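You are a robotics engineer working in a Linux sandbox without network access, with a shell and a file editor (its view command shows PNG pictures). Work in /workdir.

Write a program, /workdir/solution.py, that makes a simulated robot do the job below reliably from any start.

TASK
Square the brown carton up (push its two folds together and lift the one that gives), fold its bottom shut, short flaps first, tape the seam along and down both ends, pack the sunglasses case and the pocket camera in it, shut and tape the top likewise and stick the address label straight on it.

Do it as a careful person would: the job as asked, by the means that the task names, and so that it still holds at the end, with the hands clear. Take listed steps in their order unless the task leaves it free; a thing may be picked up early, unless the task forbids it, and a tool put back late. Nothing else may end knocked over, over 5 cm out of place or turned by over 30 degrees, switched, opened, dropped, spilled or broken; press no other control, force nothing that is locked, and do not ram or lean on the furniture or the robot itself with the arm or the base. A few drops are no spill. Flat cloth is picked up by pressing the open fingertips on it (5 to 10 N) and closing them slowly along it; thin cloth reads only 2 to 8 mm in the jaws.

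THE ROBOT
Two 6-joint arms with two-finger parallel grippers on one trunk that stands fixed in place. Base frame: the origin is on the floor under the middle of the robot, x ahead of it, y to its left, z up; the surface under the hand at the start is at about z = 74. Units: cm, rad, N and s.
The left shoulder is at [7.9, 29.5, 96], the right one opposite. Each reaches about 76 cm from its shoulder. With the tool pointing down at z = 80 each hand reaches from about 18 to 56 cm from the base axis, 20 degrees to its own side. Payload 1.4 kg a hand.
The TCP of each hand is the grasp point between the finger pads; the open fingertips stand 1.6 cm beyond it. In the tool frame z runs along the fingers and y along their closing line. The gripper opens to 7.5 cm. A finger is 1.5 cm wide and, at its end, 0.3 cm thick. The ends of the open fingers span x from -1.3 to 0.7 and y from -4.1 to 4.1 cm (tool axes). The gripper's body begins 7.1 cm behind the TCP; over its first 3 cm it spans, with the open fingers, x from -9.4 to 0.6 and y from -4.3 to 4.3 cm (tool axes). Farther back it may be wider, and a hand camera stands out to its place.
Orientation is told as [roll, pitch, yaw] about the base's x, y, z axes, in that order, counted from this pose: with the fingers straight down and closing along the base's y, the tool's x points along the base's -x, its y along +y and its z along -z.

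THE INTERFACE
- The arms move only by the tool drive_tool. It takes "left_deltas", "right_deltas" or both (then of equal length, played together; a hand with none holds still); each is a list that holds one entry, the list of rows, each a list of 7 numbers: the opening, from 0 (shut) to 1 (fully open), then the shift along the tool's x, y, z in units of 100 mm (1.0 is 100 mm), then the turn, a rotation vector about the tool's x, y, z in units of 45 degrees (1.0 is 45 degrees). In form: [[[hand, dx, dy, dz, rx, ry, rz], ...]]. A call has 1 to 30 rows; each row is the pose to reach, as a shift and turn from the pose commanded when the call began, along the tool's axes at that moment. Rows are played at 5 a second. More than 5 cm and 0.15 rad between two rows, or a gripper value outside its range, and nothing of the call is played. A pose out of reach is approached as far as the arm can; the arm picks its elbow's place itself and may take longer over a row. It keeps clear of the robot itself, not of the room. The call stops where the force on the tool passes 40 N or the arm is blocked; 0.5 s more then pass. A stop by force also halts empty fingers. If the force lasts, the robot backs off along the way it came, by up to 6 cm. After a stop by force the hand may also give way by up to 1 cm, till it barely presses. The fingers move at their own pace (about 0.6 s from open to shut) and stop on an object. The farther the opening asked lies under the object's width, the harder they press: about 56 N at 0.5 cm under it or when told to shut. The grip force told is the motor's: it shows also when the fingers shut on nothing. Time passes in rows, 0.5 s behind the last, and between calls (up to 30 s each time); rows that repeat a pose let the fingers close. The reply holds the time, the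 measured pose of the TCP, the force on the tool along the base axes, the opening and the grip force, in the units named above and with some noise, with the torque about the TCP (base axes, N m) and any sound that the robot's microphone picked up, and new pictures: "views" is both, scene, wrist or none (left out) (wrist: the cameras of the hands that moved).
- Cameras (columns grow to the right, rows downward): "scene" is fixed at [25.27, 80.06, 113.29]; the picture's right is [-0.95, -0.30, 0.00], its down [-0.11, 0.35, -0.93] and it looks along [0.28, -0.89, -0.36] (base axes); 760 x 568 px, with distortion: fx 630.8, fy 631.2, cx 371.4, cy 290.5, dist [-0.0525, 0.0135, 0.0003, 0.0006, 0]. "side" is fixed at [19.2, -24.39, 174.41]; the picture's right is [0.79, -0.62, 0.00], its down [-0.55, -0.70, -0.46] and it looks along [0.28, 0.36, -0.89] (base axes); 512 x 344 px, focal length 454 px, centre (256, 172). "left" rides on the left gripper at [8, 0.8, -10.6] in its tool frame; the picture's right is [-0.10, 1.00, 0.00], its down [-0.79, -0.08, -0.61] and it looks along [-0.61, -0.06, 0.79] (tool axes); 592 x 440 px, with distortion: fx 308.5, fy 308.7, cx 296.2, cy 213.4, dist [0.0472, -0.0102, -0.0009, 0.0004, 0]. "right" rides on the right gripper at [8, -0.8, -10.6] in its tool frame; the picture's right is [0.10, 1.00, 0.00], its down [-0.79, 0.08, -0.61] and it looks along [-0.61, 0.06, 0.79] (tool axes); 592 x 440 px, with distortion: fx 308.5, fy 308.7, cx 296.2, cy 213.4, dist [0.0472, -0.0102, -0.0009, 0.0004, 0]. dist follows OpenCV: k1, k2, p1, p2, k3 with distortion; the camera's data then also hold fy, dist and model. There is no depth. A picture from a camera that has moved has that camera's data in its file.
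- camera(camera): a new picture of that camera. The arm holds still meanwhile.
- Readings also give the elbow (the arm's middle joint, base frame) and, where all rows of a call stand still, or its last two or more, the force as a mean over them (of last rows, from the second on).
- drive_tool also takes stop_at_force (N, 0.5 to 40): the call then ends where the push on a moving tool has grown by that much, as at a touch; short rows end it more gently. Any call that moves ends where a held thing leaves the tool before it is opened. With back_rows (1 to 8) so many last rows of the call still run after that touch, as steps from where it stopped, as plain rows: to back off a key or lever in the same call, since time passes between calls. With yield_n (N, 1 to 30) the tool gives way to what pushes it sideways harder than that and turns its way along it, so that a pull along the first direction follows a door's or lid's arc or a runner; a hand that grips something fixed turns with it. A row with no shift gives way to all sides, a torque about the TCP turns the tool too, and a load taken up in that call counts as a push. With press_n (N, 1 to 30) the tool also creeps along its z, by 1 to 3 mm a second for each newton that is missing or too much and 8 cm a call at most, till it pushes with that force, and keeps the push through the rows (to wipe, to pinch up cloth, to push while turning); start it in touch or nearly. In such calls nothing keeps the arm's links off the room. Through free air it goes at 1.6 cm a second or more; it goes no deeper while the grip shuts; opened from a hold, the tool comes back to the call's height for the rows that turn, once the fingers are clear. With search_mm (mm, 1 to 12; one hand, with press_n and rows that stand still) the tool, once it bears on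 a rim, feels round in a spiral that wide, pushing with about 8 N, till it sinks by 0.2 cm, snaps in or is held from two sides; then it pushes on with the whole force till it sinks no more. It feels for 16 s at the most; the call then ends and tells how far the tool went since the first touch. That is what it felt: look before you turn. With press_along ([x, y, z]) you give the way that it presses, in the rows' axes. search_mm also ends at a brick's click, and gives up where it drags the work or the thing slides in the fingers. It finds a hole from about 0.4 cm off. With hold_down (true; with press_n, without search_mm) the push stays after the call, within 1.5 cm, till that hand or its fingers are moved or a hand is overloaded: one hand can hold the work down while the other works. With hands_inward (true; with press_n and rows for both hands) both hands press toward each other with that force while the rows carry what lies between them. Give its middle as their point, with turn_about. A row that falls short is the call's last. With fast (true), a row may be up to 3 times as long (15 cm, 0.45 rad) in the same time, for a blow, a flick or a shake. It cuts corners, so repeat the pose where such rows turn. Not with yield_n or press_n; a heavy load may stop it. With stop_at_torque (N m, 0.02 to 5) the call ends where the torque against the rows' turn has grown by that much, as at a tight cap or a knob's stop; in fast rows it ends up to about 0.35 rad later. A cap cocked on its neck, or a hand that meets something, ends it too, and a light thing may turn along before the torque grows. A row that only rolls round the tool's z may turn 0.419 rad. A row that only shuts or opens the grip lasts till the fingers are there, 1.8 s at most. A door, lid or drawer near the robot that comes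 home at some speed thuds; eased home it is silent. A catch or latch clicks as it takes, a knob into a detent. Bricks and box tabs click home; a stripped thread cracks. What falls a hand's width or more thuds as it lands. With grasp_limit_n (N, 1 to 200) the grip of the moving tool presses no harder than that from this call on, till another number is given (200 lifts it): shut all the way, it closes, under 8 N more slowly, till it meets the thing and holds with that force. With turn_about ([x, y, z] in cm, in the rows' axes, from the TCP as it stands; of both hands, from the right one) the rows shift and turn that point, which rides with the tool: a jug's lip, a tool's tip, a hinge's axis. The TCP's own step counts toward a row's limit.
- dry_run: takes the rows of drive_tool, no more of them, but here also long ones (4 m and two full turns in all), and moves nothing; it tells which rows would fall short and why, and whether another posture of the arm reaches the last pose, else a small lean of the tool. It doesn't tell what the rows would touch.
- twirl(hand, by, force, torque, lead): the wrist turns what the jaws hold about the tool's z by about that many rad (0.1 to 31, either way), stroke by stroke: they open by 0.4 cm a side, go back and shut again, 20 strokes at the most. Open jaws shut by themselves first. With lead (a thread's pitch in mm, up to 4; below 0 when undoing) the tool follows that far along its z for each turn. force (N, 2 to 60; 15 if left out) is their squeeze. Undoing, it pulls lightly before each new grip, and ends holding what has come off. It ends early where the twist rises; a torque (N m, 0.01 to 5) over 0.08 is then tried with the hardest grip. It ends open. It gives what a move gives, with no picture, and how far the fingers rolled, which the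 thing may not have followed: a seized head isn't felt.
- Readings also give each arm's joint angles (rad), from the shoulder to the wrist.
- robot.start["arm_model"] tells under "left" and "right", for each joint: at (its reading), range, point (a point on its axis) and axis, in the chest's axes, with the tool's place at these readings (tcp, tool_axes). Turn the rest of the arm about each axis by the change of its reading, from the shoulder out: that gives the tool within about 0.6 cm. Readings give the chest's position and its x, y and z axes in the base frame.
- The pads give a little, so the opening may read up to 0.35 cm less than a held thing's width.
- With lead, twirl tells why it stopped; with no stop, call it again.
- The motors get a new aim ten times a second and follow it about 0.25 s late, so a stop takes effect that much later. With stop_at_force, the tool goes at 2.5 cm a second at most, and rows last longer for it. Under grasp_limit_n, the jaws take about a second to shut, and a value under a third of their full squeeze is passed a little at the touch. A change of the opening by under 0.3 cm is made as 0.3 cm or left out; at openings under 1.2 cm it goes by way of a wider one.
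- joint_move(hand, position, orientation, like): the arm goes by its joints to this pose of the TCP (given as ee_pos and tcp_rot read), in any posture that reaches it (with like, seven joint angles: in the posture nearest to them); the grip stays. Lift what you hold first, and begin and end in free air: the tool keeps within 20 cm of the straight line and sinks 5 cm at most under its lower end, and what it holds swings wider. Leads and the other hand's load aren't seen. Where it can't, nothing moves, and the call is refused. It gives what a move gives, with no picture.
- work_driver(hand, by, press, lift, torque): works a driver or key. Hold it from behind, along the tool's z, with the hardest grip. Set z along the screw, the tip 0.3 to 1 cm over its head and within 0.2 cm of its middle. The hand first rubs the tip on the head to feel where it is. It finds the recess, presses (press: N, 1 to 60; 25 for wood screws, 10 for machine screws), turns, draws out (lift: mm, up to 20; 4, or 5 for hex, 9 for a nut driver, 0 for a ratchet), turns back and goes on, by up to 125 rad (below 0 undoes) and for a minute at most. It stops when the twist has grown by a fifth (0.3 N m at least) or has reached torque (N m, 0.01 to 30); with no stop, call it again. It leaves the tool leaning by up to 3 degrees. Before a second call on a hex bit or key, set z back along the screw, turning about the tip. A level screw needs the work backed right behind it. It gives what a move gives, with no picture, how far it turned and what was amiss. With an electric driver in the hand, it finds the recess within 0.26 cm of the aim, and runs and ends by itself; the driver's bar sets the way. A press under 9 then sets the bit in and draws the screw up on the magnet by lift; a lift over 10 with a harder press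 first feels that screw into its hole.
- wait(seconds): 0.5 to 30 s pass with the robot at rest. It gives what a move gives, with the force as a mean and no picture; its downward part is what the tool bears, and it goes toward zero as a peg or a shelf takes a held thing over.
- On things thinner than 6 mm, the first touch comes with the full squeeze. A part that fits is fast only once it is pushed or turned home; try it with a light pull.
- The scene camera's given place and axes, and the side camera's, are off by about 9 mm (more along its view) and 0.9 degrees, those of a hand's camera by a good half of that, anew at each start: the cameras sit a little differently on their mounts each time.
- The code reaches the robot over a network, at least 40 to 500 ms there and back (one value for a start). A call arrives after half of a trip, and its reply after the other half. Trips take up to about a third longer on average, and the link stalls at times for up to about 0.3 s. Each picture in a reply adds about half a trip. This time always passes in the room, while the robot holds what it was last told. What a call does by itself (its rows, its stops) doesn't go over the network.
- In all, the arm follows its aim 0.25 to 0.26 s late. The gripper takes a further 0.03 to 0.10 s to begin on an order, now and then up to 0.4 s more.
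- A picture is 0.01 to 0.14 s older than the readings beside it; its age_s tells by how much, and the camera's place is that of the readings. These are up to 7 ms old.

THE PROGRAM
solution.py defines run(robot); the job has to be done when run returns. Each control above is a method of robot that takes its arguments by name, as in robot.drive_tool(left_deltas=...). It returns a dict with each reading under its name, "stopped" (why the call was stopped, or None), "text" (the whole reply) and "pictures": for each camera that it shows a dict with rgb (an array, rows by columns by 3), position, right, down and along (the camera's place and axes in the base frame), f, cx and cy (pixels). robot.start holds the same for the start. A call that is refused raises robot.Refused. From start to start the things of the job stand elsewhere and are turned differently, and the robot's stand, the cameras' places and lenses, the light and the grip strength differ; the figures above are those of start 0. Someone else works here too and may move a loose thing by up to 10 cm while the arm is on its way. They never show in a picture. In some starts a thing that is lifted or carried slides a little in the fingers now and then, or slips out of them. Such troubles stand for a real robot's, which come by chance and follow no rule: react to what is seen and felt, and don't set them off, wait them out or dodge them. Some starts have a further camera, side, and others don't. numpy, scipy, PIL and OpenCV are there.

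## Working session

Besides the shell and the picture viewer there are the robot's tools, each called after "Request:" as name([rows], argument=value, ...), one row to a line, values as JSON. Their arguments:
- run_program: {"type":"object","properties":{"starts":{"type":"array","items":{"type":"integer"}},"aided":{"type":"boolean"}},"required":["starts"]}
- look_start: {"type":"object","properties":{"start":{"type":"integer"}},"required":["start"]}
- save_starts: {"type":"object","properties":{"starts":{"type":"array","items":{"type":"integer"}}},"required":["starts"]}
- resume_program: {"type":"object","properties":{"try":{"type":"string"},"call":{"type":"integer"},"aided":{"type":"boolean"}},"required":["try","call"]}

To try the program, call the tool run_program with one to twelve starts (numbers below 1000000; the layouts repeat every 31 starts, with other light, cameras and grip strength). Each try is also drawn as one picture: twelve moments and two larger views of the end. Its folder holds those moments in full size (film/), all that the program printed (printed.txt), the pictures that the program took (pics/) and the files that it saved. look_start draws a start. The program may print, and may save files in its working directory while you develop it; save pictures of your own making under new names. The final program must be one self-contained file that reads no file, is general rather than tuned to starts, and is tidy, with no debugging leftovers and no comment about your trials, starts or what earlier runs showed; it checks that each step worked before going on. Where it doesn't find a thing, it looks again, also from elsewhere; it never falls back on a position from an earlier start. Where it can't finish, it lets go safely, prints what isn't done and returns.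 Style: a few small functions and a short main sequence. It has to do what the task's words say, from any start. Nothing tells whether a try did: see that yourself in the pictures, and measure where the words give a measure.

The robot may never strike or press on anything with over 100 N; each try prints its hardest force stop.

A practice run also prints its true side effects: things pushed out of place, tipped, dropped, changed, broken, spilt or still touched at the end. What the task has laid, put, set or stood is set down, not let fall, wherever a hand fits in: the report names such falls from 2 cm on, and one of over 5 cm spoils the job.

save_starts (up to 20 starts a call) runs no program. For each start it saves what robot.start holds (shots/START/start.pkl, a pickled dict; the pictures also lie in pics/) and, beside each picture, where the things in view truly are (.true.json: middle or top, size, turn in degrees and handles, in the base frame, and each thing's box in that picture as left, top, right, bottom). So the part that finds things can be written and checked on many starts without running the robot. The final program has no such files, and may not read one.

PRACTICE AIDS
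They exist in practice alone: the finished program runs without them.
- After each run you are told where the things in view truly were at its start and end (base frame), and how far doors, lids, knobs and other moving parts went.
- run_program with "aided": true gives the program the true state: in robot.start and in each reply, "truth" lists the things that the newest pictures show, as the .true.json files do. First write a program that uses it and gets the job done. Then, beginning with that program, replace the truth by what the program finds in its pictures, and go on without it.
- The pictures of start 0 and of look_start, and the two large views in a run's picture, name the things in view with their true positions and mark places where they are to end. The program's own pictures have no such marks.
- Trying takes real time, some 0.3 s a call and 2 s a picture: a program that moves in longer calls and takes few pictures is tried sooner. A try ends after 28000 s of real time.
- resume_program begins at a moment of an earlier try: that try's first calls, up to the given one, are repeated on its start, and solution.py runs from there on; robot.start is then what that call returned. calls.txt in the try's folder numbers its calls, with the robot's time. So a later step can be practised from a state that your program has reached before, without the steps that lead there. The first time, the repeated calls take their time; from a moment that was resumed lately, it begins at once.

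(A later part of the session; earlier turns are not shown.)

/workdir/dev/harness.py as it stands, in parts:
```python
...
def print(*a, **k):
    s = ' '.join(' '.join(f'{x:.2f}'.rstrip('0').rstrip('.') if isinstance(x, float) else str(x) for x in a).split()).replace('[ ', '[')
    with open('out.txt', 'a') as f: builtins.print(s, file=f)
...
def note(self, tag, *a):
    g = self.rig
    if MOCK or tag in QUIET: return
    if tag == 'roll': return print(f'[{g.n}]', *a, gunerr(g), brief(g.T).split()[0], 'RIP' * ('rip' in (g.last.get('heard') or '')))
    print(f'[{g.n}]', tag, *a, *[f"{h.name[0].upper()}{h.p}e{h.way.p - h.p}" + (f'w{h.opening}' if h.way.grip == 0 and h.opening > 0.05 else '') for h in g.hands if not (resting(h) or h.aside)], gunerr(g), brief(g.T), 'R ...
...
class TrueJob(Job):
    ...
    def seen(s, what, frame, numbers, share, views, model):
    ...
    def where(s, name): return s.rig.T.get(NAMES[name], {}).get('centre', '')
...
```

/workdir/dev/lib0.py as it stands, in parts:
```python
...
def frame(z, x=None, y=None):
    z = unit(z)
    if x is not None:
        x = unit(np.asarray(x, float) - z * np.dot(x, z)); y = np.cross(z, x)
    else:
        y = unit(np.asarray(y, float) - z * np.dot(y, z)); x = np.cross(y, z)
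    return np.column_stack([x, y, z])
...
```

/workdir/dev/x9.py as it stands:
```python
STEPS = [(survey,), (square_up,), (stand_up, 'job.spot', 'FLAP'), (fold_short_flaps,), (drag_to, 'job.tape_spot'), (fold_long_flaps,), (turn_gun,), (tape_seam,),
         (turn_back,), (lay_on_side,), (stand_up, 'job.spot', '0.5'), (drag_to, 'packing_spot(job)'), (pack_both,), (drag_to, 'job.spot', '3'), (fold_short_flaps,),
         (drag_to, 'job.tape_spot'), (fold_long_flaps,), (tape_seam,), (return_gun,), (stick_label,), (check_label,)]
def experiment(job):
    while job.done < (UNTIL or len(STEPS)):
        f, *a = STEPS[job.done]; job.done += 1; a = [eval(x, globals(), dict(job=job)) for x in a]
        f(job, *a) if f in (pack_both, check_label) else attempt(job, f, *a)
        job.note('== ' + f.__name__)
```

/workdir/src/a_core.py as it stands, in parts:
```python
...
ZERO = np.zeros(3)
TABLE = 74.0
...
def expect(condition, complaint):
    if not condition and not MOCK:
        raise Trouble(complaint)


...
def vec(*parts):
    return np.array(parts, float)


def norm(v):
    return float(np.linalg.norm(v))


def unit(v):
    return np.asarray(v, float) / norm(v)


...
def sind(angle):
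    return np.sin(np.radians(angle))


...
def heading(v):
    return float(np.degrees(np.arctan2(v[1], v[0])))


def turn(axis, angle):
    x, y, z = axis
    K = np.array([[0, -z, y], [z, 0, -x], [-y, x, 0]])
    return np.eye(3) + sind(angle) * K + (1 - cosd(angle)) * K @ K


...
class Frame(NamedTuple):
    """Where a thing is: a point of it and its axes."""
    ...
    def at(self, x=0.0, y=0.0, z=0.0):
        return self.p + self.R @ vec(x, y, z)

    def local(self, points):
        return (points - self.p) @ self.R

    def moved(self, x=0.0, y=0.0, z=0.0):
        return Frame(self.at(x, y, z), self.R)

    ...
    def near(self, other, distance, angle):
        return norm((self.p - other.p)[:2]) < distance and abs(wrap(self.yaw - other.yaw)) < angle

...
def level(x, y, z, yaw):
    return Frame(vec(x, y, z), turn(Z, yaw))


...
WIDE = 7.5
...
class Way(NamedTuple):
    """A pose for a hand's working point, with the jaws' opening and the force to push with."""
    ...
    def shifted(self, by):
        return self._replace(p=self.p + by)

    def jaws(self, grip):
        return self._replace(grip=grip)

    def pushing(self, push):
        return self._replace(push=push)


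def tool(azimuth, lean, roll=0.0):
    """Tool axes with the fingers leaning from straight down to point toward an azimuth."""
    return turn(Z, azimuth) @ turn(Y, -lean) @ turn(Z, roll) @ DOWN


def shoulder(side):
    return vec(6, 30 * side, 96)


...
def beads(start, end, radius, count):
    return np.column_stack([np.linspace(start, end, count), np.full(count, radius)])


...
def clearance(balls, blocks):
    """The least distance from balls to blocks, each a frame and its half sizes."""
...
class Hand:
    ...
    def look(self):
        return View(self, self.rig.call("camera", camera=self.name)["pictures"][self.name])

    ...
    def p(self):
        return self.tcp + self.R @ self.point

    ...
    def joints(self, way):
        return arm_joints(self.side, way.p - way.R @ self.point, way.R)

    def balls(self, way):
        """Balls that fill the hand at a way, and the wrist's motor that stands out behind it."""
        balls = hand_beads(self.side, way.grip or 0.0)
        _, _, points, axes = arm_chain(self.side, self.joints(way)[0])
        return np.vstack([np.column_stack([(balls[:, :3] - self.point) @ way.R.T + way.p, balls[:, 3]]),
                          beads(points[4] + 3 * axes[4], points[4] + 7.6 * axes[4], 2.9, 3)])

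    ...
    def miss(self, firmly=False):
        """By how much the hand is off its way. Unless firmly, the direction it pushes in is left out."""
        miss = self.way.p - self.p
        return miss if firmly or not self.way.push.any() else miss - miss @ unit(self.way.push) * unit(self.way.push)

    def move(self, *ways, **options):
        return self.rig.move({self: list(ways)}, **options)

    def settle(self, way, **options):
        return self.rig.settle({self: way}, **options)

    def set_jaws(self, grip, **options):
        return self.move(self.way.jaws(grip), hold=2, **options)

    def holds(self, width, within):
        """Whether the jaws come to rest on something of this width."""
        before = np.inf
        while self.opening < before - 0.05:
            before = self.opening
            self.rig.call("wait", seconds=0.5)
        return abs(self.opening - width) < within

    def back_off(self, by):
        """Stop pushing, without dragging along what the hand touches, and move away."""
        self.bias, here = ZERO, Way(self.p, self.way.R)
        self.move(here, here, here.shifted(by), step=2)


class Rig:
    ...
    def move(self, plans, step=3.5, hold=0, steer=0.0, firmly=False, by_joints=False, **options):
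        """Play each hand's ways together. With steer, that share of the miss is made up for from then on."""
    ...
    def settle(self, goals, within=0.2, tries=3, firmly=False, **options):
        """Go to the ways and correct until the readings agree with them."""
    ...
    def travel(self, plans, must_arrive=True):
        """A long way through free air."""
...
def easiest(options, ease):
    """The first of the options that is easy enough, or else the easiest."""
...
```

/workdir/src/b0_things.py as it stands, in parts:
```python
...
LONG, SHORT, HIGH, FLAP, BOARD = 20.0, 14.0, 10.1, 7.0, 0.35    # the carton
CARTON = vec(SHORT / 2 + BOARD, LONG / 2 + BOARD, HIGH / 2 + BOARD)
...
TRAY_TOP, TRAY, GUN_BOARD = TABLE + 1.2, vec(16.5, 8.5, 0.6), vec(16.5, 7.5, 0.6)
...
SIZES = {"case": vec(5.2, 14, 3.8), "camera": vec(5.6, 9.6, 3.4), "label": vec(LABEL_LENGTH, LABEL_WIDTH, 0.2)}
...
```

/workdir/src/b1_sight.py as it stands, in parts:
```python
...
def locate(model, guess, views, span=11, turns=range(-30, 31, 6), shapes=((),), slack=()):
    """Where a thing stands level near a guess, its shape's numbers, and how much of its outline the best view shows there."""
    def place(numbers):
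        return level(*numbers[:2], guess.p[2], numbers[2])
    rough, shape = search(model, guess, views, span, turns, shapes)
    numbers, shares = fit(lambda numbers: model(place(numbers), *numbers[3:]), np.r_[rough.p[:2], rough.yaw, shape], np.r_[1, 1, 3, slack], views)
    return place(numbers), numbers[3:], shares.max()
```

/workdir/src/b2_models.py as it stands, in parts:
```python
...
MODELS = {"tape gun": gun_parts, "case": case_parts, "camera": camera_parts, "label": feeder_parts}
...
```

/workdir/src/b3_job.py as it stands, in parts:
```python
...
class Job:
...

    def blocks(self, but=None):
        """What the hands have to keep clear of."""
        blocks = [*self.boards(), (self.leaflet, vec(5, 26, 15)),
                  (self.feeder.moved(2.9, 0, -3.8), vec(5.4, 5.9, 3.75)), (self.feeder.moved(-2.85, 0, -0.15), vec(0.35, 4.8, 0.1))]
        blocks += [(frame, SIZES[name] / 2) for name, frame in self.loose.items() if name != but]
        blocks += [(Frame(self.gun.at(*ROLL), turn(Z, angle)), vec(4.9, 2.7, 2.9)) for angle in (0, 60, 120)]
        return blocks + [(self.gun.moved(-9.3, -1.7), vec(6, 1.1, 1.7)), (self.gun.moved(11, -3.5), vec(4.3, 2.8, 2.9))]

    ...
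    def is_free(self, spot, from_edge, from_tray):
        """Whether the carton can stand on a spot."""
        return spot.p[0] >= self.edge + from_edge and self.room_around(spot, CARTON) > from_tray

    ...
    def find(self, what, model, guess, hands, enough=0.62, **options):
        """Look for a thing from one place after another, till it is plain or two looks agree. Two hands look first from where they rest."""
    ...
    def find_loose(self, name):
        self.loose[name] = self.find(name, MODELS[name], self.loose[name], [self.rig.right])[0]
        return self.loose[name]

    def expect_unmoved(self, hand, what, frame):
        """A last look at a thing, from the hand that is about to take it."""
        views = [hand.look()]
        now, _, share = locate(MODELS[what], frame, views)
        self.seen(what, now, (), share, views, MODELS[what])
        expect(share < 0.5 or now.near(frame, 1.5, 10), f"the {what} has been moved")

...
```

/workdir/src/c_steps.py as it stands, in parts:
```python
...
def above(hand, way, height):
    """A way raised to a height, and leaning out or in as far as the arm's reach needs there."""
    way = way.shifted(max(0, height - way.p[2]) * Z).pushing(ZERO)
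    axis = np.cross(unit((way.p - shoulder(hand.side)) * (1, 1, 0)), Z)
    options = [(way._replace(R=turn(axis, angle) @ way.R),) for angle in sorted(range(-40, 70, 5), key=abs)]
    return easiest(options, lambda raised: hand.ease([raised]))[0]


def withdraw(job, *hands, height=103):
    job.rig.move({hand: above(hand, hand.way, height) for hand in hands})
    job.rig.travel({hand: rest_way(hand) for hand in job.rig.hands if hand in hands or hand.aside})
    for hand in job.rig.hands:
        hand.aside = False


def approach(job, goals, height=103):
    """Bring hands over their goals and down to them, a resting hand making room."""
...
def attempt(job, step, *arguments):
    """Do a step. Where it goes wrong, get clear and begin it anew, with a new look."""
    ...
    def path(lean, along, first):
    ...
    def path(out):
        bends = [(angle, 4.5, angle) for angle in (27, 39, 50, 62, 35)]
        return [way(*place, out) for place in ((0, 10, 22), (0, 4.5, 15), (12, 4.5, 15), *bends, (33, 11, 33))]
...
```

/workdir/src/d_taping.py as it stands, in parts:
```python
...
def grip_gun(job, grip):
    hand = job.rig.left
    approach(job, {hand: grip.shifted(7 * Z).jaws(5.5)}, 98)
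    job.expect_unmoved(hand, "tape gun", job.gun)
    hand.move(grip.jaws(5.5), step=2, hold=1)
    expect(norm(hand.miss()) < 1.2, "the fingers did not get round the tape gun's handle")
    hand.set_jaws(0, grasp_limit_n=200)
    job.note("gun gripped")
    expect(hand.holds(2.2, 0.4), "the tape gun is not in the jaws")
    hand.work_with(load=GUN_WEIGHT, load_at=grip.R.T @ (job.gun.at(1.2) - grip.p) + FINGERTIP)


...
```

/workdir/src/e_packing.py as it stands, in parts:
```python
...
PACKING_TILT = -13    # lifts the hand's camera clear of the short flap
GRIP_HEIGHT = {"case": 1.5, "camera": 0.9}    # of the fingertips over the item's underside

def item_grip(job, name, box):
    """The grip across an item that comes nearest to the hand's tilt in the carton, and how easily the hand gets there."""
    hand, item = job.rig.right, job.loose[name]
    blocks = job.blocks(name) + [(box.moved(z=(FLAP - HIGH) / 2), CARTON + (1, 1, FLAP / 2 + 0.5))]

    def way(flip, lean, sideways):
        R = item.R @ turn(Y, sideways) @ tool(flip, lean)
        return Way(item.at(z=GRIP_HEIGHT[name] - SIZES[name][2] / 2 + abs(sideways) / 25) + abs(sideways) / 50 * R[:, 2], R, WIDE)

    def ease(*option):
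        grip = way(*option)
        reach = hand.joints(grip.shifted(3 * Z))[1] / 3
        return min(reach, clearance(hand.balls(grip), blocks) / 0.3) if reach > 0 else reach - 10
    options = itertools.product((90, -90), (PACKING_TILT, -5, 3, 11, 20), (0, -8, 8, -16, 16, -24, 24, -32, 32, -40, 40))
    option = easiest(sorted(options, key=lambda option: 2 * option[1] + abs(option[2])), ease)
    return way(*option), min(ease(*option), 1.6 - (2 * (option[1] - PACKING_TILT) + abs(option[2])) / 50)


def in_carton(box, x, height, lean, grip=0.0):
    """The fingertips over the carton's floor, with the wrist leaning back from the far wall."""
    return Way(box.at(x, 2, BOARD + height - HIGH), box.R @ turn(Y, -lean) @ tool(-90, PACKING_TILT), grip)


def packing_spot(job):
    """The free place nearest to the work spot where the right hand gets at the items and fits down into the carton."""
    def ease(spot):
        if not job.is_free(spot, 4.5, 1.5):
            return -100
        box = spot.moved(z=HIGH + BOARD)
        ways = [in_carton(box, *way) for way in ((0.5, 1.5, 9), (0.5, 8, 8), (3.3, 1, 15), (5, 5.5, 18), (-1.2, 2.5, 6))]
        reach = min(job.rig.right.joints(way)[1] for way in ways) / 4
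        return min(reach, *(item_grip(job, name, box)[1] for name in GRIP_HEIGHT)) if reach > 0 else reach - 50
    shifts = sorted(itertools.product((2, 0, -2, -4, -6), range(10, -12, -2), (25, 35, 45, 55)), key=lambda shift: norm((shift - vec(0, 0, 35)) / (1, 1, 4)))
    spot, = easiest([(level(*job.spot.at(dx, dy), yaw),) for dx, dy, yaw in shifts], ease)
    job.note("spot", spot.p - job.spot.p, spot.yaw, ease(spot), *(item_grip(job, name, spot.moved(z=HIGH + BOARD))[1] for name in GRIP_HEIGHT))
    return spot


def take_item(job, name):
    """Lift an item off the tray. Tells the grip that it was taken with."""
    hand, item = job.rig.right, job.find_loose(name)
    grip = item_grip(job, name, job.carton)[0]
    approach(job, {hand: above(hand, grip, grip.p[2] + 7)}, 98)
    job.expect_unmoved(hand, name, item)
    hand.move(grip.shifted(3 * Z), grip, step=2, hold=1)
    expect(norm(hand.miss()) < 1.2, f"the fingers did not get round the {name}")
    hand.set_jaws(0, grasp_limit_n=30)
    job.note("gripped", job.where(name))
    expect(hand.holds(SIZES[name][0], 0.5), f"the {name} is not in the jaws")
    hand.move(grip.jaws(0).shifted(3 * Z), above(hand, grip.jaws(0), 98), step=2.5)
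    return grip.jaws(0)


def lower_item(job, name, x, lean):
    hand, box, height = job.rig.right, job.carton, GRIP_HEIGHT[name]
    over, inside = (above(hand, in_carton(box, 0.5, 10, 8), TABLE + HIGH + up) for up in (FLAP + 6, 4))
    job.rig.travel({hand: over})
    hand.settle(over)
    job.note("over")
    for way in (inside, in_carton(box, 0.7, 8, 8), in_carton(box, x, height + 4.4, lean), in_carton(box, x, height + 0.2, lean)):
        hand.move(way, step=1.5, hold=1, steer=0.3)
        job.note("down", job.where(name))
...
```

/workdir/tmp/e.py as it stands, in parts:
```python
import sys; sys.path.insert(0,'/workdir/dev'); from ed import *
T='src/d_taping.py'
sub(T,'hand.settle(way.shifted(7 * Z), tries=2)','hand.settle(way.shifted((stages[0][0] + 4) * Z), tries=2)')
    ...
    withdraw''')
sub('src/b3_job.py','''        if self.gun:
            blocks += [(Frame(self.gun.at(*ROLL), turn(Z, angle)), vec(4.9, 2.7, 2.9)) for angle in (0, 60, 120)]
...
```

View /workdir/tmp/m.png

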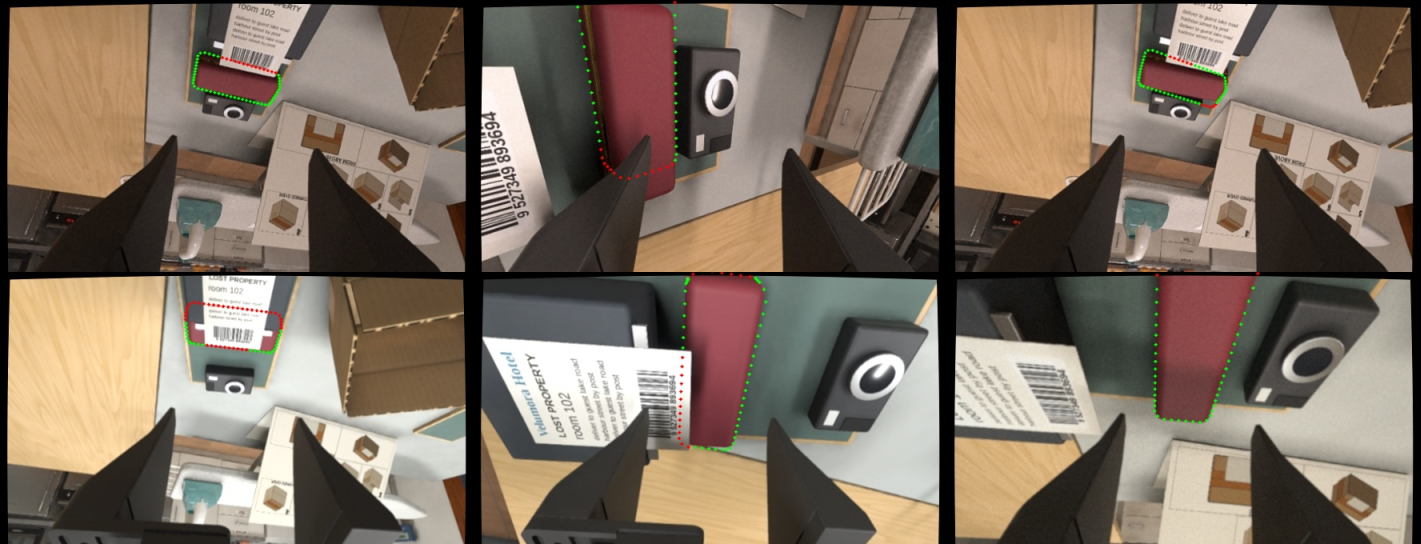

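```bash
cd /workdir && python3 - <<'E'
import sys; sys.path.insert(0,'/workdir/dev'); from ed import *
f='e_packing.py'
import inspect; print(inspect.getsource(sub)[:300])
E
cat dev/ed.py; cat dev/mock | head -70
```

```text
def sub(f, a, b):
    p='/workdir/'+f; s=open(p).read()
    assert s.count(a)==1, (f, s.count(a), a[:70])
    open(p,'w').write(s.replace(a,b))

import re
def sub(f, a, b):
    p='/workdir/'+f; s=open(p).read()
    assert s.count(a)==1, (f, s.count(a), a[:70])
    open(p,'w').write(s.replace(a,b))
def fn(f, name, new):
    """replace a top-level function or a method (by its indentation)"""
    p='/workdir/'+f; s=open(p).read()
    m=list(re.finditer(r'^((?:    )?)def '+name+r'\(.*\n(?:(?:\1    .*)?\n)*', s, re.M)); assert len(m)==1,(name,len(m)); m=m[0]
    tail=m[0][len(m[0].rstrip('\n')):]
    open(p,'w').write(s[:m.start()]+(new.strip('\n')+tail if new.strip() else '')+s[m.end():])
#!/usr/bin/env python3
# mock [layouts]: plays solution.py on an ideal robot; reports the worst reach margin and gaps per step
import sys,os,pickle,builtins,glob,json,inspect
import numpy as np
sys.path.insert(0,'/workdir/dev'); import col
os.makedirs('/workdir/tmp/dry',exist_ok=True); os.chdir('/workdir/tmp/dry')
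M={}; exec(compile(open('/workdir/solution.py').read(),'sol','exec'),M); M['MOCK']=True; M['RESUME']=None; M['print']=lambda *a,**k: print(*a) if 'Traceback' in str(a[0]) or 'File' in str(a[0]) else None
Z=M['Z']; vec=M['vec']; Frame=M['Frame']
class Mock:
    def __init__(s,n):
        s.start=pickle.load(open(f'/workdir/shots/{n}/start.pkl','rb')); S=col.scene(n); T=S['T']
        if 'blue tape gun' not in T:
            p=S['c']+S['Q']@[0,10,0]; T['blue tape gun']={'name':'blue tape gun','centre':[S['c'][0]+3,p[1]+abs(S['Q'][1,0])*12+11,78.1],'yaw':0}
        s.n=n; s.start['truth']=list(T.values()); s.r={k:v for k,v in s.start.items() if k!='truth'}; s.worst={}; s.S=S; s.calls=0; s.pushed={}; s.rows=0
        s.c={h:(np.array(s.r[h+'_ee_pos']),col.rpy2R(s.r[h+'_tcp_rot']),7.5) for h in col.HANDS}
    def low(s,kind,v,lim):
        if v<lim:
            st=[f for f in inspect.stack(0) if f.filename=='sol' and 'job' in f.frame.f_locals and f.function not in('call','approach','withdraw','step','run','experiment')]
            k=(st[0].function if st else '-',kind); 
            if v<s.worst.get(k,(99,))[0]: s.worst[k]=(round(float(v),1),st[0].lineno if st else 0)
    def drive_tool(s,**kw):
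        s.calls+=1; job=inspect.stack(0)[2].frame.f_locals['self'].job; rig=job.rig
        rows={h:kw[h+'_deltas'][0] for h in col.HANDS if h+'_deltas' in kw}; c0=dict(s.c); n=len(next(iter(rows.values()))); s.rows+=n+3
        for i in range(n):
            for h,rr in rows.items():
                p0,R0,_=c0[h]; s.c[h]=(p0+R0@np.array(rr[i][1:4])*10,R0@M['matrix'](np.array(rr[i][4:])*np.pi/4),round(rr[i][0]*7.5))
            if i%2 and i<n-1: continue
            A={}
            for h,H in zip(col.HANDS,rig.hands):
                A[h],m=col.arm(h,*s.c[h])
                if h in rows:
                    s.low(h[0]+'.reach',M['arm_joints'](H.side,*s.c[h][:2])[1],3)
                    N=A[h][np.linalg.norm(A[h][:,:3]-s.c[h][0],axis=1)<26]; s.low(h[0]+'.deck',M['clearance'](N,[M['DECK']]),0.5)
                    if not H.way.push.any() and not s.pushed.get(h):
                        B=A[h]
                        if h=='left' and np.linalg.norm(H.point)>10: B=np.vstack([B,col.put(col.GUN,s.c[h][0]+s.c[h][1]@H.point,s.c[h][1]@M['GUN_AXES'])]); A[h]=B
                        B=B[np.linalg.norm(B[:,:3]-s.c[h][0],axis=1)>(3+s.c[h][2]/3 if 'grasp_limit_n' not in kw else 9)]
                        if job.leaflet and not H.load: s.low(h[0]+'.things',M['clearance'](B,job.blocks()),0)
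                        N=B[np.linalg.norm(B[:,:3]-s.c[h][0],axis=1)<26]
                        s.low(h[0]+'.table',(B[:,2]-B[:,3]).min()-74,0.5)
                        s.low(h[0]+'.leaflet',M['clearance'](N,[(Frame(vec(max(62,s.S['c'][0]+17)+6.3,s.S['c'][1]-7,87),M['turn'](M['Y'],25)),vec(0.3,24,15))]),0.5)
            if len(rows)==2 or not any(H.way.push.any() for H in rig.hands) or 1:
                if not all(H.way.push.any() for H in rig.hands): s.low('arms',col.gap(A['left'],A['right']),1)
        for h,H in zip(col.HANDS,rig.hands):
            s.pushed[h]=H.way.push.any(); s.r[h+'_ee_pos']=list(H.way.p-H.way.R@H.point); s.r[h+'_tcp_rot']=list(col.R2rpy(H.way.R)); s.r[h+'_gripper_width']=H.way.grip
        s.r.update(stopped=None,text='',pictures={}); return dict(s.r)
    def wait(s,**kw): return dict(s.r,stopped=None,text='')
    def camera(s,camera): return dict(stopped=None,text='',pictures={camera:None})
EDGES=[29.3, 24, 22, 24, 29.3, 26, 28, 30, 35, 28, 34.3, 29.3, 28.3, 30, 29.3, 24, 27, 29, 29.5, 22, 26, 29.8, 18, 30.5, 23, 23, 19.5, 26, 26, 18, 30]
def find(job,what,model,guess,hands,*a,**k):
    T=job.rig.T; lv=M['level']
    if job.leaflet is None: t=M['true_frame'](T,what); guess=lv(*t.p[:2],guess.p[2],t.yaw)
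    if len(hands)==1:
        h,w=M['next_viewpoint'](job,hands,guess.p,[]); job.rig.travel({h:w,h.other:M['rest_way'](h.other,15)})
    job.rig.travel({h:M['rest_way'](h) for h in job.rig.hands})
    S=k.get('shapes',[()]); job.k=getattr(job,'k',0)+(len(S)>1)
    return guess,S[(0,0,2,-1)[min(job.k,3)] if len(S)>1 else -1],[]
def know(job):
    S=job.rig.robot.S; job.carton=M['level'](*S['c'][:2],74,S['yaw']); job.rig.travel({h:M['above'](h,h.way,103) for h in job.rig.hands}); return job.rig.robot.n
M['Job'].expect_unmoved=lambda *a:None; M['take_views']=lambda *a:[None]; M['TrueJob'].seen=lambda *a:None; M['fit']=lambda sc,g,*a:(g*0,[1]); M['locate']=lambda m,b,*a:(b,vec(0,88,88,53,53),1); Mock.Refused=KeyError
M['seam_gapes']=lambda *a:True; M['Job'].find=find; M['get_to_know_arms']=know; M['table_edge']=EDGES.__getitem__; M['Job'].find_hanging_label=lambda job,hand,guess:guess
def note(job,tag,*a):
    if tag in os.environ.get('TAGS','').split(): print(job.rig.robot.n,tag,*[round(float(x),1) if isinstance(x,float) else x for x in a],flush=True)
M['TrueJob'].note=note
W={}
M["Rig"].T0=1
def one(n):
    m=Mock(n); M['run'](m); return n,m.worst,m.calls,m.rows
import multiprocessing as mp
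for n,w,calls,rows in mp.Pool(os.cpu_count()).map(one,[int(a) for a in sys.argv[1:]] or range(31)):
```

```bash
cd /workdir && cp -r src tmp/src_074 && python3 - <<'E'
import sys; sys.path.insert(0,'/workdir/dev'); from ed import *
f='src/e_packing.py'
fn(f,'item_grip','''
def item_grip(job, name, item, blocks):
    """The grip across an item that comes nearest to the hand's tilt in the carton, and how easily the hand gets there."""
    hand = job.rig.right

    def way(flip, lean, sideways, along):
        R = item.R @ turn(Y, sideways) @ tool(flip, lean)
        height = GRIP_HEIGHT[name] - SIZES[name][2] / 2 + abs(sideways) / 25
        return Way(item.at(0, -along * sind(flip) * SIZES[name][1], height) + abs(sideways) / 50 * R[:, 2], R, WIDE)

    def ease(*option):
        grip = way(*option)
        reach = hand.joints(grip.shifted(3 * Z))[1] / 3
        return min(reach, clearance(hand.balls(grip.jaws(WIDE - 1)), blocks) / 0.5) if reach > 0 else reach - 10
    options = itertools.product((90, -90), (PACKING_TILT, -5, 3), (0, -8, 8, -16, 16), (0.1, 0.22))
    option = easiest(sorted(options, key=lambda option: 2 * option[1] + abs(option[2])), ease)
    return way(*option), ease(*option)


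def handy_place(job, name, blocks):
    """The nearest place that an item can be slid to, and gripped at."""
    item, half = job.loose[name], SIZES[name] / 2 - 0.5
    rim = np.vstack([beads(item.at(x, -half[1]), item.at(x, half[1]), 0.5, 6) for x in (-half[0], half[0])])

    def overhang(shift):
        return max(abs(job.tray.local(item.p + shift)[:2]) - TRAY[:2]) if item.p[2] - half[2] > TRAY_TOP else -10

    def ease(shift):
        room = min(clearance(rim + np.r_[share * shift, 0], blocks) for share in (0.3, 0.6, 1))
        if room < min(1, clearance(rim, blocks)) or overhang(shift) > max(-3, overhang(ZERO)):
            return -100
        return item_grip(job, name, Frame(item.p + shift, item.R), blocks)[1] / (1.5 if shift.any() else 0.3)
    shifts = [item.R @ (x, y, 0) for x, y in itertools.product(np.arange(-15, 16, 2.5), (0, -2.5, 2.5, -5, 5, -8, 8))]
    return Frame(item.p + easiest([(shift,) for shift in sorted(shifts, key=norm)], ease)[0], item.R)


def slide_item(job, name, place, blocks):
    """Press the fingertips on an item and draw it along."""
    hand, item = job.rig.right, job.loose[name]

    def ways(aside, lean):
        R = tool(heading(item.p - shoulder(hand.side)) + aside, lean)
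        return [Way(frame.at(z=SIZES[name][2] / 2), R, 0) for frame in (item, place)]
    options = sorted(itertools.product((0, -30, 30, -60, 60), (0, 10, 20, 30, 40, 50, 60)), key=lambda option: abs(option[0]) + option[1])
    start, end = ways(*easiest(options, lambda *option: hand.ease(ways(*option), blocks)))
    job.note("slide", name, item.local(place.p), hand.ease([start, end], blocks), start.R[:, 2])
    approach(job, {hand: above(hand, start, start.p[2] + 5)}, 98)
    hand.settle(start.shifted(1.5 * Z))
    hand.move(start.pushing(-6 * Z), step=1, hold=2)
    job.note("pressed", job.where(name))
    hand.move(end.pushing(2 * unit(end.p - start.p) - 6 * Z), step=1, hold=2)
    job.note("slid", job.where(name))
    hand.back_off(4 * Z)
    withdraw(job, hand)
''')
fn(f,'packing_spot','''
def packing_spot(job):
    """The free place nearest to the work spot where the right hand gets at the items and fits down into the carton."""
    hand = job.rig.right
    grips = [item_grip(job, name, handy_place(job, name, blocks), blocks)[0]
             for name, blocks in (("case", job.blocks("case")), ("camera", job.blocks("case", "camera")))]

    def ease(spot):
        if not job.is_free(spot, 4.5, 1.5):
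            return -100
        box = spot.moved(z=HIGH + BOARD)
        ways = [in_carton(box, *way) for way in ((0.5, 1.5, 9), (0.5, 8, 8), (3.3, 1, 15), (5, 5.5, 18), (-1.2, 2.5, 6))]
        return min(*(hand.joints(way)[1] / 4 for way in ways), *(1 + clearance(hand.balls(grip), [with_flaps_up(box)]) / 20 for grip in grips))
    shifts = sorted(itertools.product((2, 0, -2, -4, -6), range(10, -12, -2), (25, 35, 45, 55)), key=lambda shift: norm((shift - vec(0, 0, 35)) / (1, 1, 4)))
    spot, = easiest([(level(*job.spot.at(dx, dy), yaw),) for dx, dy, yaw in shifts], ease)
    job.note("spot", spot.p - job.spot.p, spot.yaw, ease(spot))
    return spot
''')
sub(f,'def in_carton(box, x','''def with_flaps_up(box):
    return box.moved(z=(FLAP - HIGH) / 2), CARTON + (1, 1, FLAP / 2 + 0.5)


def in_carton(box, x''')
fn(f,'take_item','''
def take_item(job, name):
    """Lift an item, first sliding it to where it can be gripped. Tells the grip that it was taken with."""
    hand, blocks = job.rig.right, [*job.blocks(name), with_flaps_up(job.carton)]
    for slides_left in (3, 2, 1, 0):
        item, place = job.find_loose(name), handy_place(job, name, blocks)
        if place.near(item, 1, 1) or not slides_left:
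            break
        slide_item(job, name, place, blocks)
        job.loose[name] = place
    grip, ease = item_grip(job, name, item, blocks)
    job.note("grip", name, ease, item.local(grip.p), item.R.T @ grip.R[:, 2])
    approach(job, {hand: above(hand, grip, grip.p[2] + 8)}, 98)
    grip = grip.shifted(job.last_look(hand, name, item).p - item.p)
    hand.settle(grip.shifted(3.5 * Z))
    hand.move(grip, step=1.5, hold=1)
    expect(norm(hand.miss()) < 1.2, f"the fingers did not get round the {name}")
    hand.set_jaws(0, grasp_limit_n=30)
    job.note("gripped", job.where(name))
    expect(hand.holds(SIZES[name][0], 0.5), f"the {name} is not in the jaws")
    hand.move(grip.jaws(0).shifted(3 * Z), above(hand, grip.jaws(0), 98), step=2.5)
    return grip.jaws(0)
''')
f='src/b3_job.py'
sub(f,'def blocks(self, but=None):','def blocks(self, *but):')
sub(f,'if name != but]','if name not in but]')
fn(f,'expect_unmoved','''
    def last_look(self, hand, what, frame):
        """Where the hand that is about to take a thing sees it, unless it has been moved."""
        views = [hand.look()]
        (near, _, share), (anywhere, _, best) = locate(MODELS[what], frame, views, 1, (0,)), locate(MODELS[what], frame, views)
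        self.seen(what, near, (), share, views, MODELS[what])
        expect(best < max(0.5, share + 0.05) or anywhere.near(frame, 2, 10), f"the {what} has been moved")
        return near if share > 0.5 else frame
''')
sub(f,'self.loose[name] = self.find(name, MODELS[name], self.loose[name], [self.rig.right])[0]','self.loose[name] = self.find(name, MODELS[name], self.loose[name], [self.rig.right], span=13, turns=range(-48, 49, 6))[0]')
sub('src/d_taping.py','job.expect_unmoved(hand','job.last_look(hand')
sub('dev/mock',"M['Job'].expect_unmoved=lambda *a:None","M['Job'].last_look=lambda *a:a[-1]")
E
U=13 dev/mk x9.py && time TAGS="spot slide grip" dev/mock 2>&1 | sort -s -n -k1,1 | grep -E "^[0-9]+ (spot|slide|grip)|Trace|File" | awk '{n=$1; $1=""; a[n]=a[n] " |" $0} END{for(i=0;i<31;i++) print i a[i]}' | sed 's/\[ /[/g; s/grip //g' | cut -c1-330
```

```text
0 | spot [0. 0. 0.] 35.0 1.6 | slide case [0. 5. 0.] 1.0 [0.5 0.5 -0.8] | case 0.4 [-0.1 -1.4 -0.1] [-0.3 -0.1 -1. ] | slide camera [10. 5. 0.] 0.1 [0.6 0.6 -0.5] | camera 0.1 [-0.1 -1. -0.5] [-0.3 -0.2 -0.9]
1 | spot [2. 2. 0.] 45.0 1.0 | case 1.9 [-0. -1.4 -0.4] [-0. -0.2 -1. ] | camera 2.0 [-0. -2.1 -0.8] [-0. -0.2 -1. ]
2 | spot [0. 0. 0.] 35.0 1.2 | case 1.9 [-0. -1.4 -0.4] [-0. -0.2 -1. ] | camera 2.0 [0. -1. -0.8] [-0. -0.2 -1. ]
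3 | spot [-2. 2. 0.] 35.0 1.0 | case 1.9 [-0. -1.4 -0.4] [-0. -0.2 -1. ] | camera 2.0 [0. -2.1 -0.8] [-0. -0.2 -1. ]
4 | spot [-2. 2. 0.] 45.0 1.0 | case 1.9 [0. -1.4 -0.4] [-0. -0.2 -1. ] | camera 2.0 [-0. -2.1 -0.8] [-0. -0.2 -1. ]
5 | spot [0. 0. 0.] 35.0 1.2 | case 1.9 [0. -1.4 -0.4] [-0. -0.2 -1. ] | camera 0.8 [-0. -1. -0.6] [-0.1 -0.2 -1. ]
6 | spot [0. 0. 0.] 35.0 1.2 | case 1.9 [0. -1.4 -0.4] [-0. -0.2 -1. ] | camera 2.0 [-0. -1. -0.8] [-0. -0.2 -1. ]
7 | spot [0. 0. 0.] 35.0 1.1 | case 1.9 [-0. -1.4 -0.4] [-0. -0.2 -1. ] | camera 2.0 [0. -1. -0.8] [-0. -0.2 -1. ]
8 | spot [-4. 2. 0.] 35.0 1.0 | case 1.9 [-0. -1.4 -0.4] [-0. -0.2 -1. ] | camera 2.0 [0. -2.1 -0.8] [-0. -0.2 -1. ]
9 | spot [0. 0. 0.] 35.0 1.8 | case 1.9 [-0. -1.4 -0.4] [-0. -0.2 -1. ] | camera 0.4 [-0.1 -1. -0.5] [-0.3 -0.2 -0.9]
10 | spot [0. 0. 0.] 35.0 1.2 | case 0.8 [-0. -3.1 -0.2] [-0.1 0.1 -1. ] | slide camera [2.5 -5. 0. ] 1.0 [0.5 0.2 -0.9] | camera 2.0 [0. -2.1 -0.8] [0. 0.1 -1. ]
11 | spot [0. 2. 0.] 35.0 1.2 | case 2.5 [0. -3.1 -0.4] [0. 0.1 -1. ] | camera 0.7 [-0.1 -2.1 -0.5] [-0.3 0.1 -1. ]
12 | spot [2. 2. 0.] 45.0 1.0 | case 1.9 [-0. -1.4 -0.4] [-0. -0.2 -1. ] | camera 1.2 [0. -2.1 -0.8] [-0. -0.2 -1. ]
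13 | spot [0. 0. 0.] 35.0 1.4 | case 1.9 [0. 1.4 -0.4] [-0. 0.2 -1. ] | camera 2.0 [-0. 1. -0.8] [-0. 0.2 -1. ]
14 | spot [2. 2. 0.] 35.0 1.0 | case 1.9 [-0. -1.4 -0.4] [-0. -0.2 -1. ] | camera 1.9 [-0. -2.1 -0.8] [-0. -0.2 -1. ]
15 | spot [0. 0. 0.] 35.0 1.3 | case 1.9 [0. -1.4 -0.4] [-0. -0.2 -1. ] | camera 2.0 [-0. -1. -0.8] [-0. -0.2 -1. ]
16 | spot [0. 0. 0.] 35.0 1.8 | case 1.9 [-0. 1.4 -0.4] [-0. 0.2 -1. ] | camera 2.0 [0. 1. -0.8] [-0. 0.2 -1. ]
17 | spot [0. 0. 0.] 35.0 1.8 | case 1.9 [-0. 1.4 -0.4] [-0. 0.2 -1. ] | camera 2.0 [-0. 1. -0.8] [-0. 0.2 -1. ]
18 | spot [0. 0. 0.] 35.0 1.8 | case 1.9 [0. 1.4 -0.4] [-0. 0.2 -1. ] | camera 2.0 [-0. 1. -0.8] [-0. 0.2 -1. ]
19 | spot [0. 2. 0.] 35.0 1.1 | case 1.9 [0. -1.4 -0.4] [-0. -0.2 -1. ] | camera 2.0 [0. -1. -0.8] [-0. -0.2 -1. ]
20 | spot [0. 0. 0.] 35.0 1.2 | case 1.9 [-0. -1.4 -0.4] [-0. -0.2 -1. ] | camera 2.0 [-0. -1. -0.8] [-0. -0.2 -1. ]
21 | spot [0. 0. 0.] 35.0 1.0 | case 1.9 [0. 1.4 -0.4] [-0. 0.2 -1. ] | camera 2.0 [-0. -1. -0.8] [-0. -0.2 -1. ]
22 | spot [0. 0. 0.] 35.0 1.1 | case 1.9 [0. -1.4 -0.4] [-0. -0.2 -1. ] | camera 2.0 [-0. -1. -0.8] [-0. -0.2 -1. ]
23 | spot [0. 2. 0.] 35.0 1.0 | case 1.4 [-0. -1.4 -0.2] [-0.1 0.1 -1. ] | slide camera [7.5 -5. 0. ] 0.6 [0.5 0.1 -0.9] | camera 1.3 [-0. 2.1 -0.6] [-0.1 0.2 -1. ]
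24 | spot [0. 0. 0.] 35.0 1.3 | case 1.9 [-0. -1.4 -0.4] [-0. -0.2 -1. ] | camera 1.3 [-0. -1. -0.6] [-0.1 -0.2 -1. ]
25 | spot [0. 0. 0.] 35.0 1.7 | case 1.9 [-0. -1.4 -0.4] [-0. -0.2 -1. ] | camera 1.3 [-0. -1. -0.6] [-0.1 -0.2 -1. ]
26 | spot [0. 2. 0.] 35.0 1.0 | case 1.9 [-0. -1.4 -0.4] [-0. -0.2 -1. ] | camera 2.0 [0. -1. -0.8] [-0. -0.2 -1. ]
27 | spot [-2. 4. 0.] 35.0 1.0 | case 1.9 [0. -1.4 -0.4] [-0. -0.2 -1. ] | camera 2.0 [0. -2.1 -0.8] [-0. -0.2 -1. ]
28 | spot [2. 4. 0.] 55.0 1.0 | case 1.3 [0. -3.1 -0.4] [-0. -0.2 -1. ] | camera 2.0 [0. -1. -0.8] [-0. -0.2 -1. ]
29 | spot [0. 2. 0.] 35.0 1.0 | case 1.9 [-0. -1.4 -0.4] [-0. -0.2 -1. ] | camera 2.0 [-0. -2.1 -0.8] [-0. -0.2 -1. ]
30 | spot [0. 0. 0.] 35.0 1.3 | case 1.9 [-0. -1.4 -0.4] [-0. -0.2 -1. ] | camera 2.0 [-0. -1. -0.8] [-0. -0.2 -1. ]
real	1m59.492s
user	3m47.102s
sys	0m0.518s
```

```bash
cd /workdir && python3 - <<'E'
import sys; sys.path.insert(0,'/workdir/dev'); from ed import *
f='src/e_packing.py'
sub(f,'*(1 + clearance(hand.balls(grip), [with_flaps_up(box)]) / 20 for grip in grips))','*(max(0.7, clearance(hand.balls(grip), [with_flaps_up(box)]) / 0.5) for grip in grips))')
E
cat > dev/x10.py <<'E'
def lay_item(job, name, y):
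    grip = take_item(job, name); hand = job.rig.right
    way = Way(vec(42, y, TABLE + 1 + GRIP_HEIGHT[name]), tool(-50, PACKING_TILT), 0)
    job.rig.travel({hand: above(hand, way, 98)}); hand.move(way, hold=1); hand.set_jaws(WIDE); del job.loose[name]; withdraw(job, hand)
def experiment(job):
    attempt(job, survey)
    job.carton = packing_spot(job).moved(z=HIGH + BOARD)
    attempt(job, lay_item, 'case', 14); attempt(job, lay_item, 'camera', 2)
E
Q=calibrated dev/mk x10.py && dev/mock 0 23 10 | cut -c1-200
```

```text
calls 41 seconds 84.6
take_item r.reach 2 0:0.8@1684 10:1.9@1684
take_item r.things 3 0:-0.8@1685 10:-0.2@1685 23:-0.2@1685
lay_item r.reach 3 0:-9.6@1988 10:-9.6@1988 23:-9.6@1988
lay_item r.things 1 0:-0.2@1988
```

```bash
cd /workdir && sed -i 's/tool(-50, PACKING_TILT), 0)/tool(-50, 8), 0)/; s/vec(42, y,/vec(40, y - 2,/' dev/x10.py && Q=calibrated dev/mk x10.py && dev/mock 0 23 10 | cut -c1-200
```

```text
calls 41 seconds 84.6
take_item r.reach 2 0:0.8@1684 10:1.9@1684
take_item r.things 3 0:-0.8@1685 10:-0.2@1685 23:-0.2@1685
lay_item r.reach 3 0:-2.7@1988 10:-2.7@1988 23:-2.7@1988
```

```bash
cd /workdir && sed -i 's/vec(40, y - 2,/vec(38, y - 4,/' dev/x10.py && Q=calibrated dev/mk x10.py && dev/mock 0 23 10 | cut -c1-200
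```

```text
calls 41 seconds 84.6
take_item r.reach 2 0:0.8@1684 10:1.9@1684
take_item r.things 3 0:-0.8@1685 10:-0.2@1685 23:-0.2@1685
```

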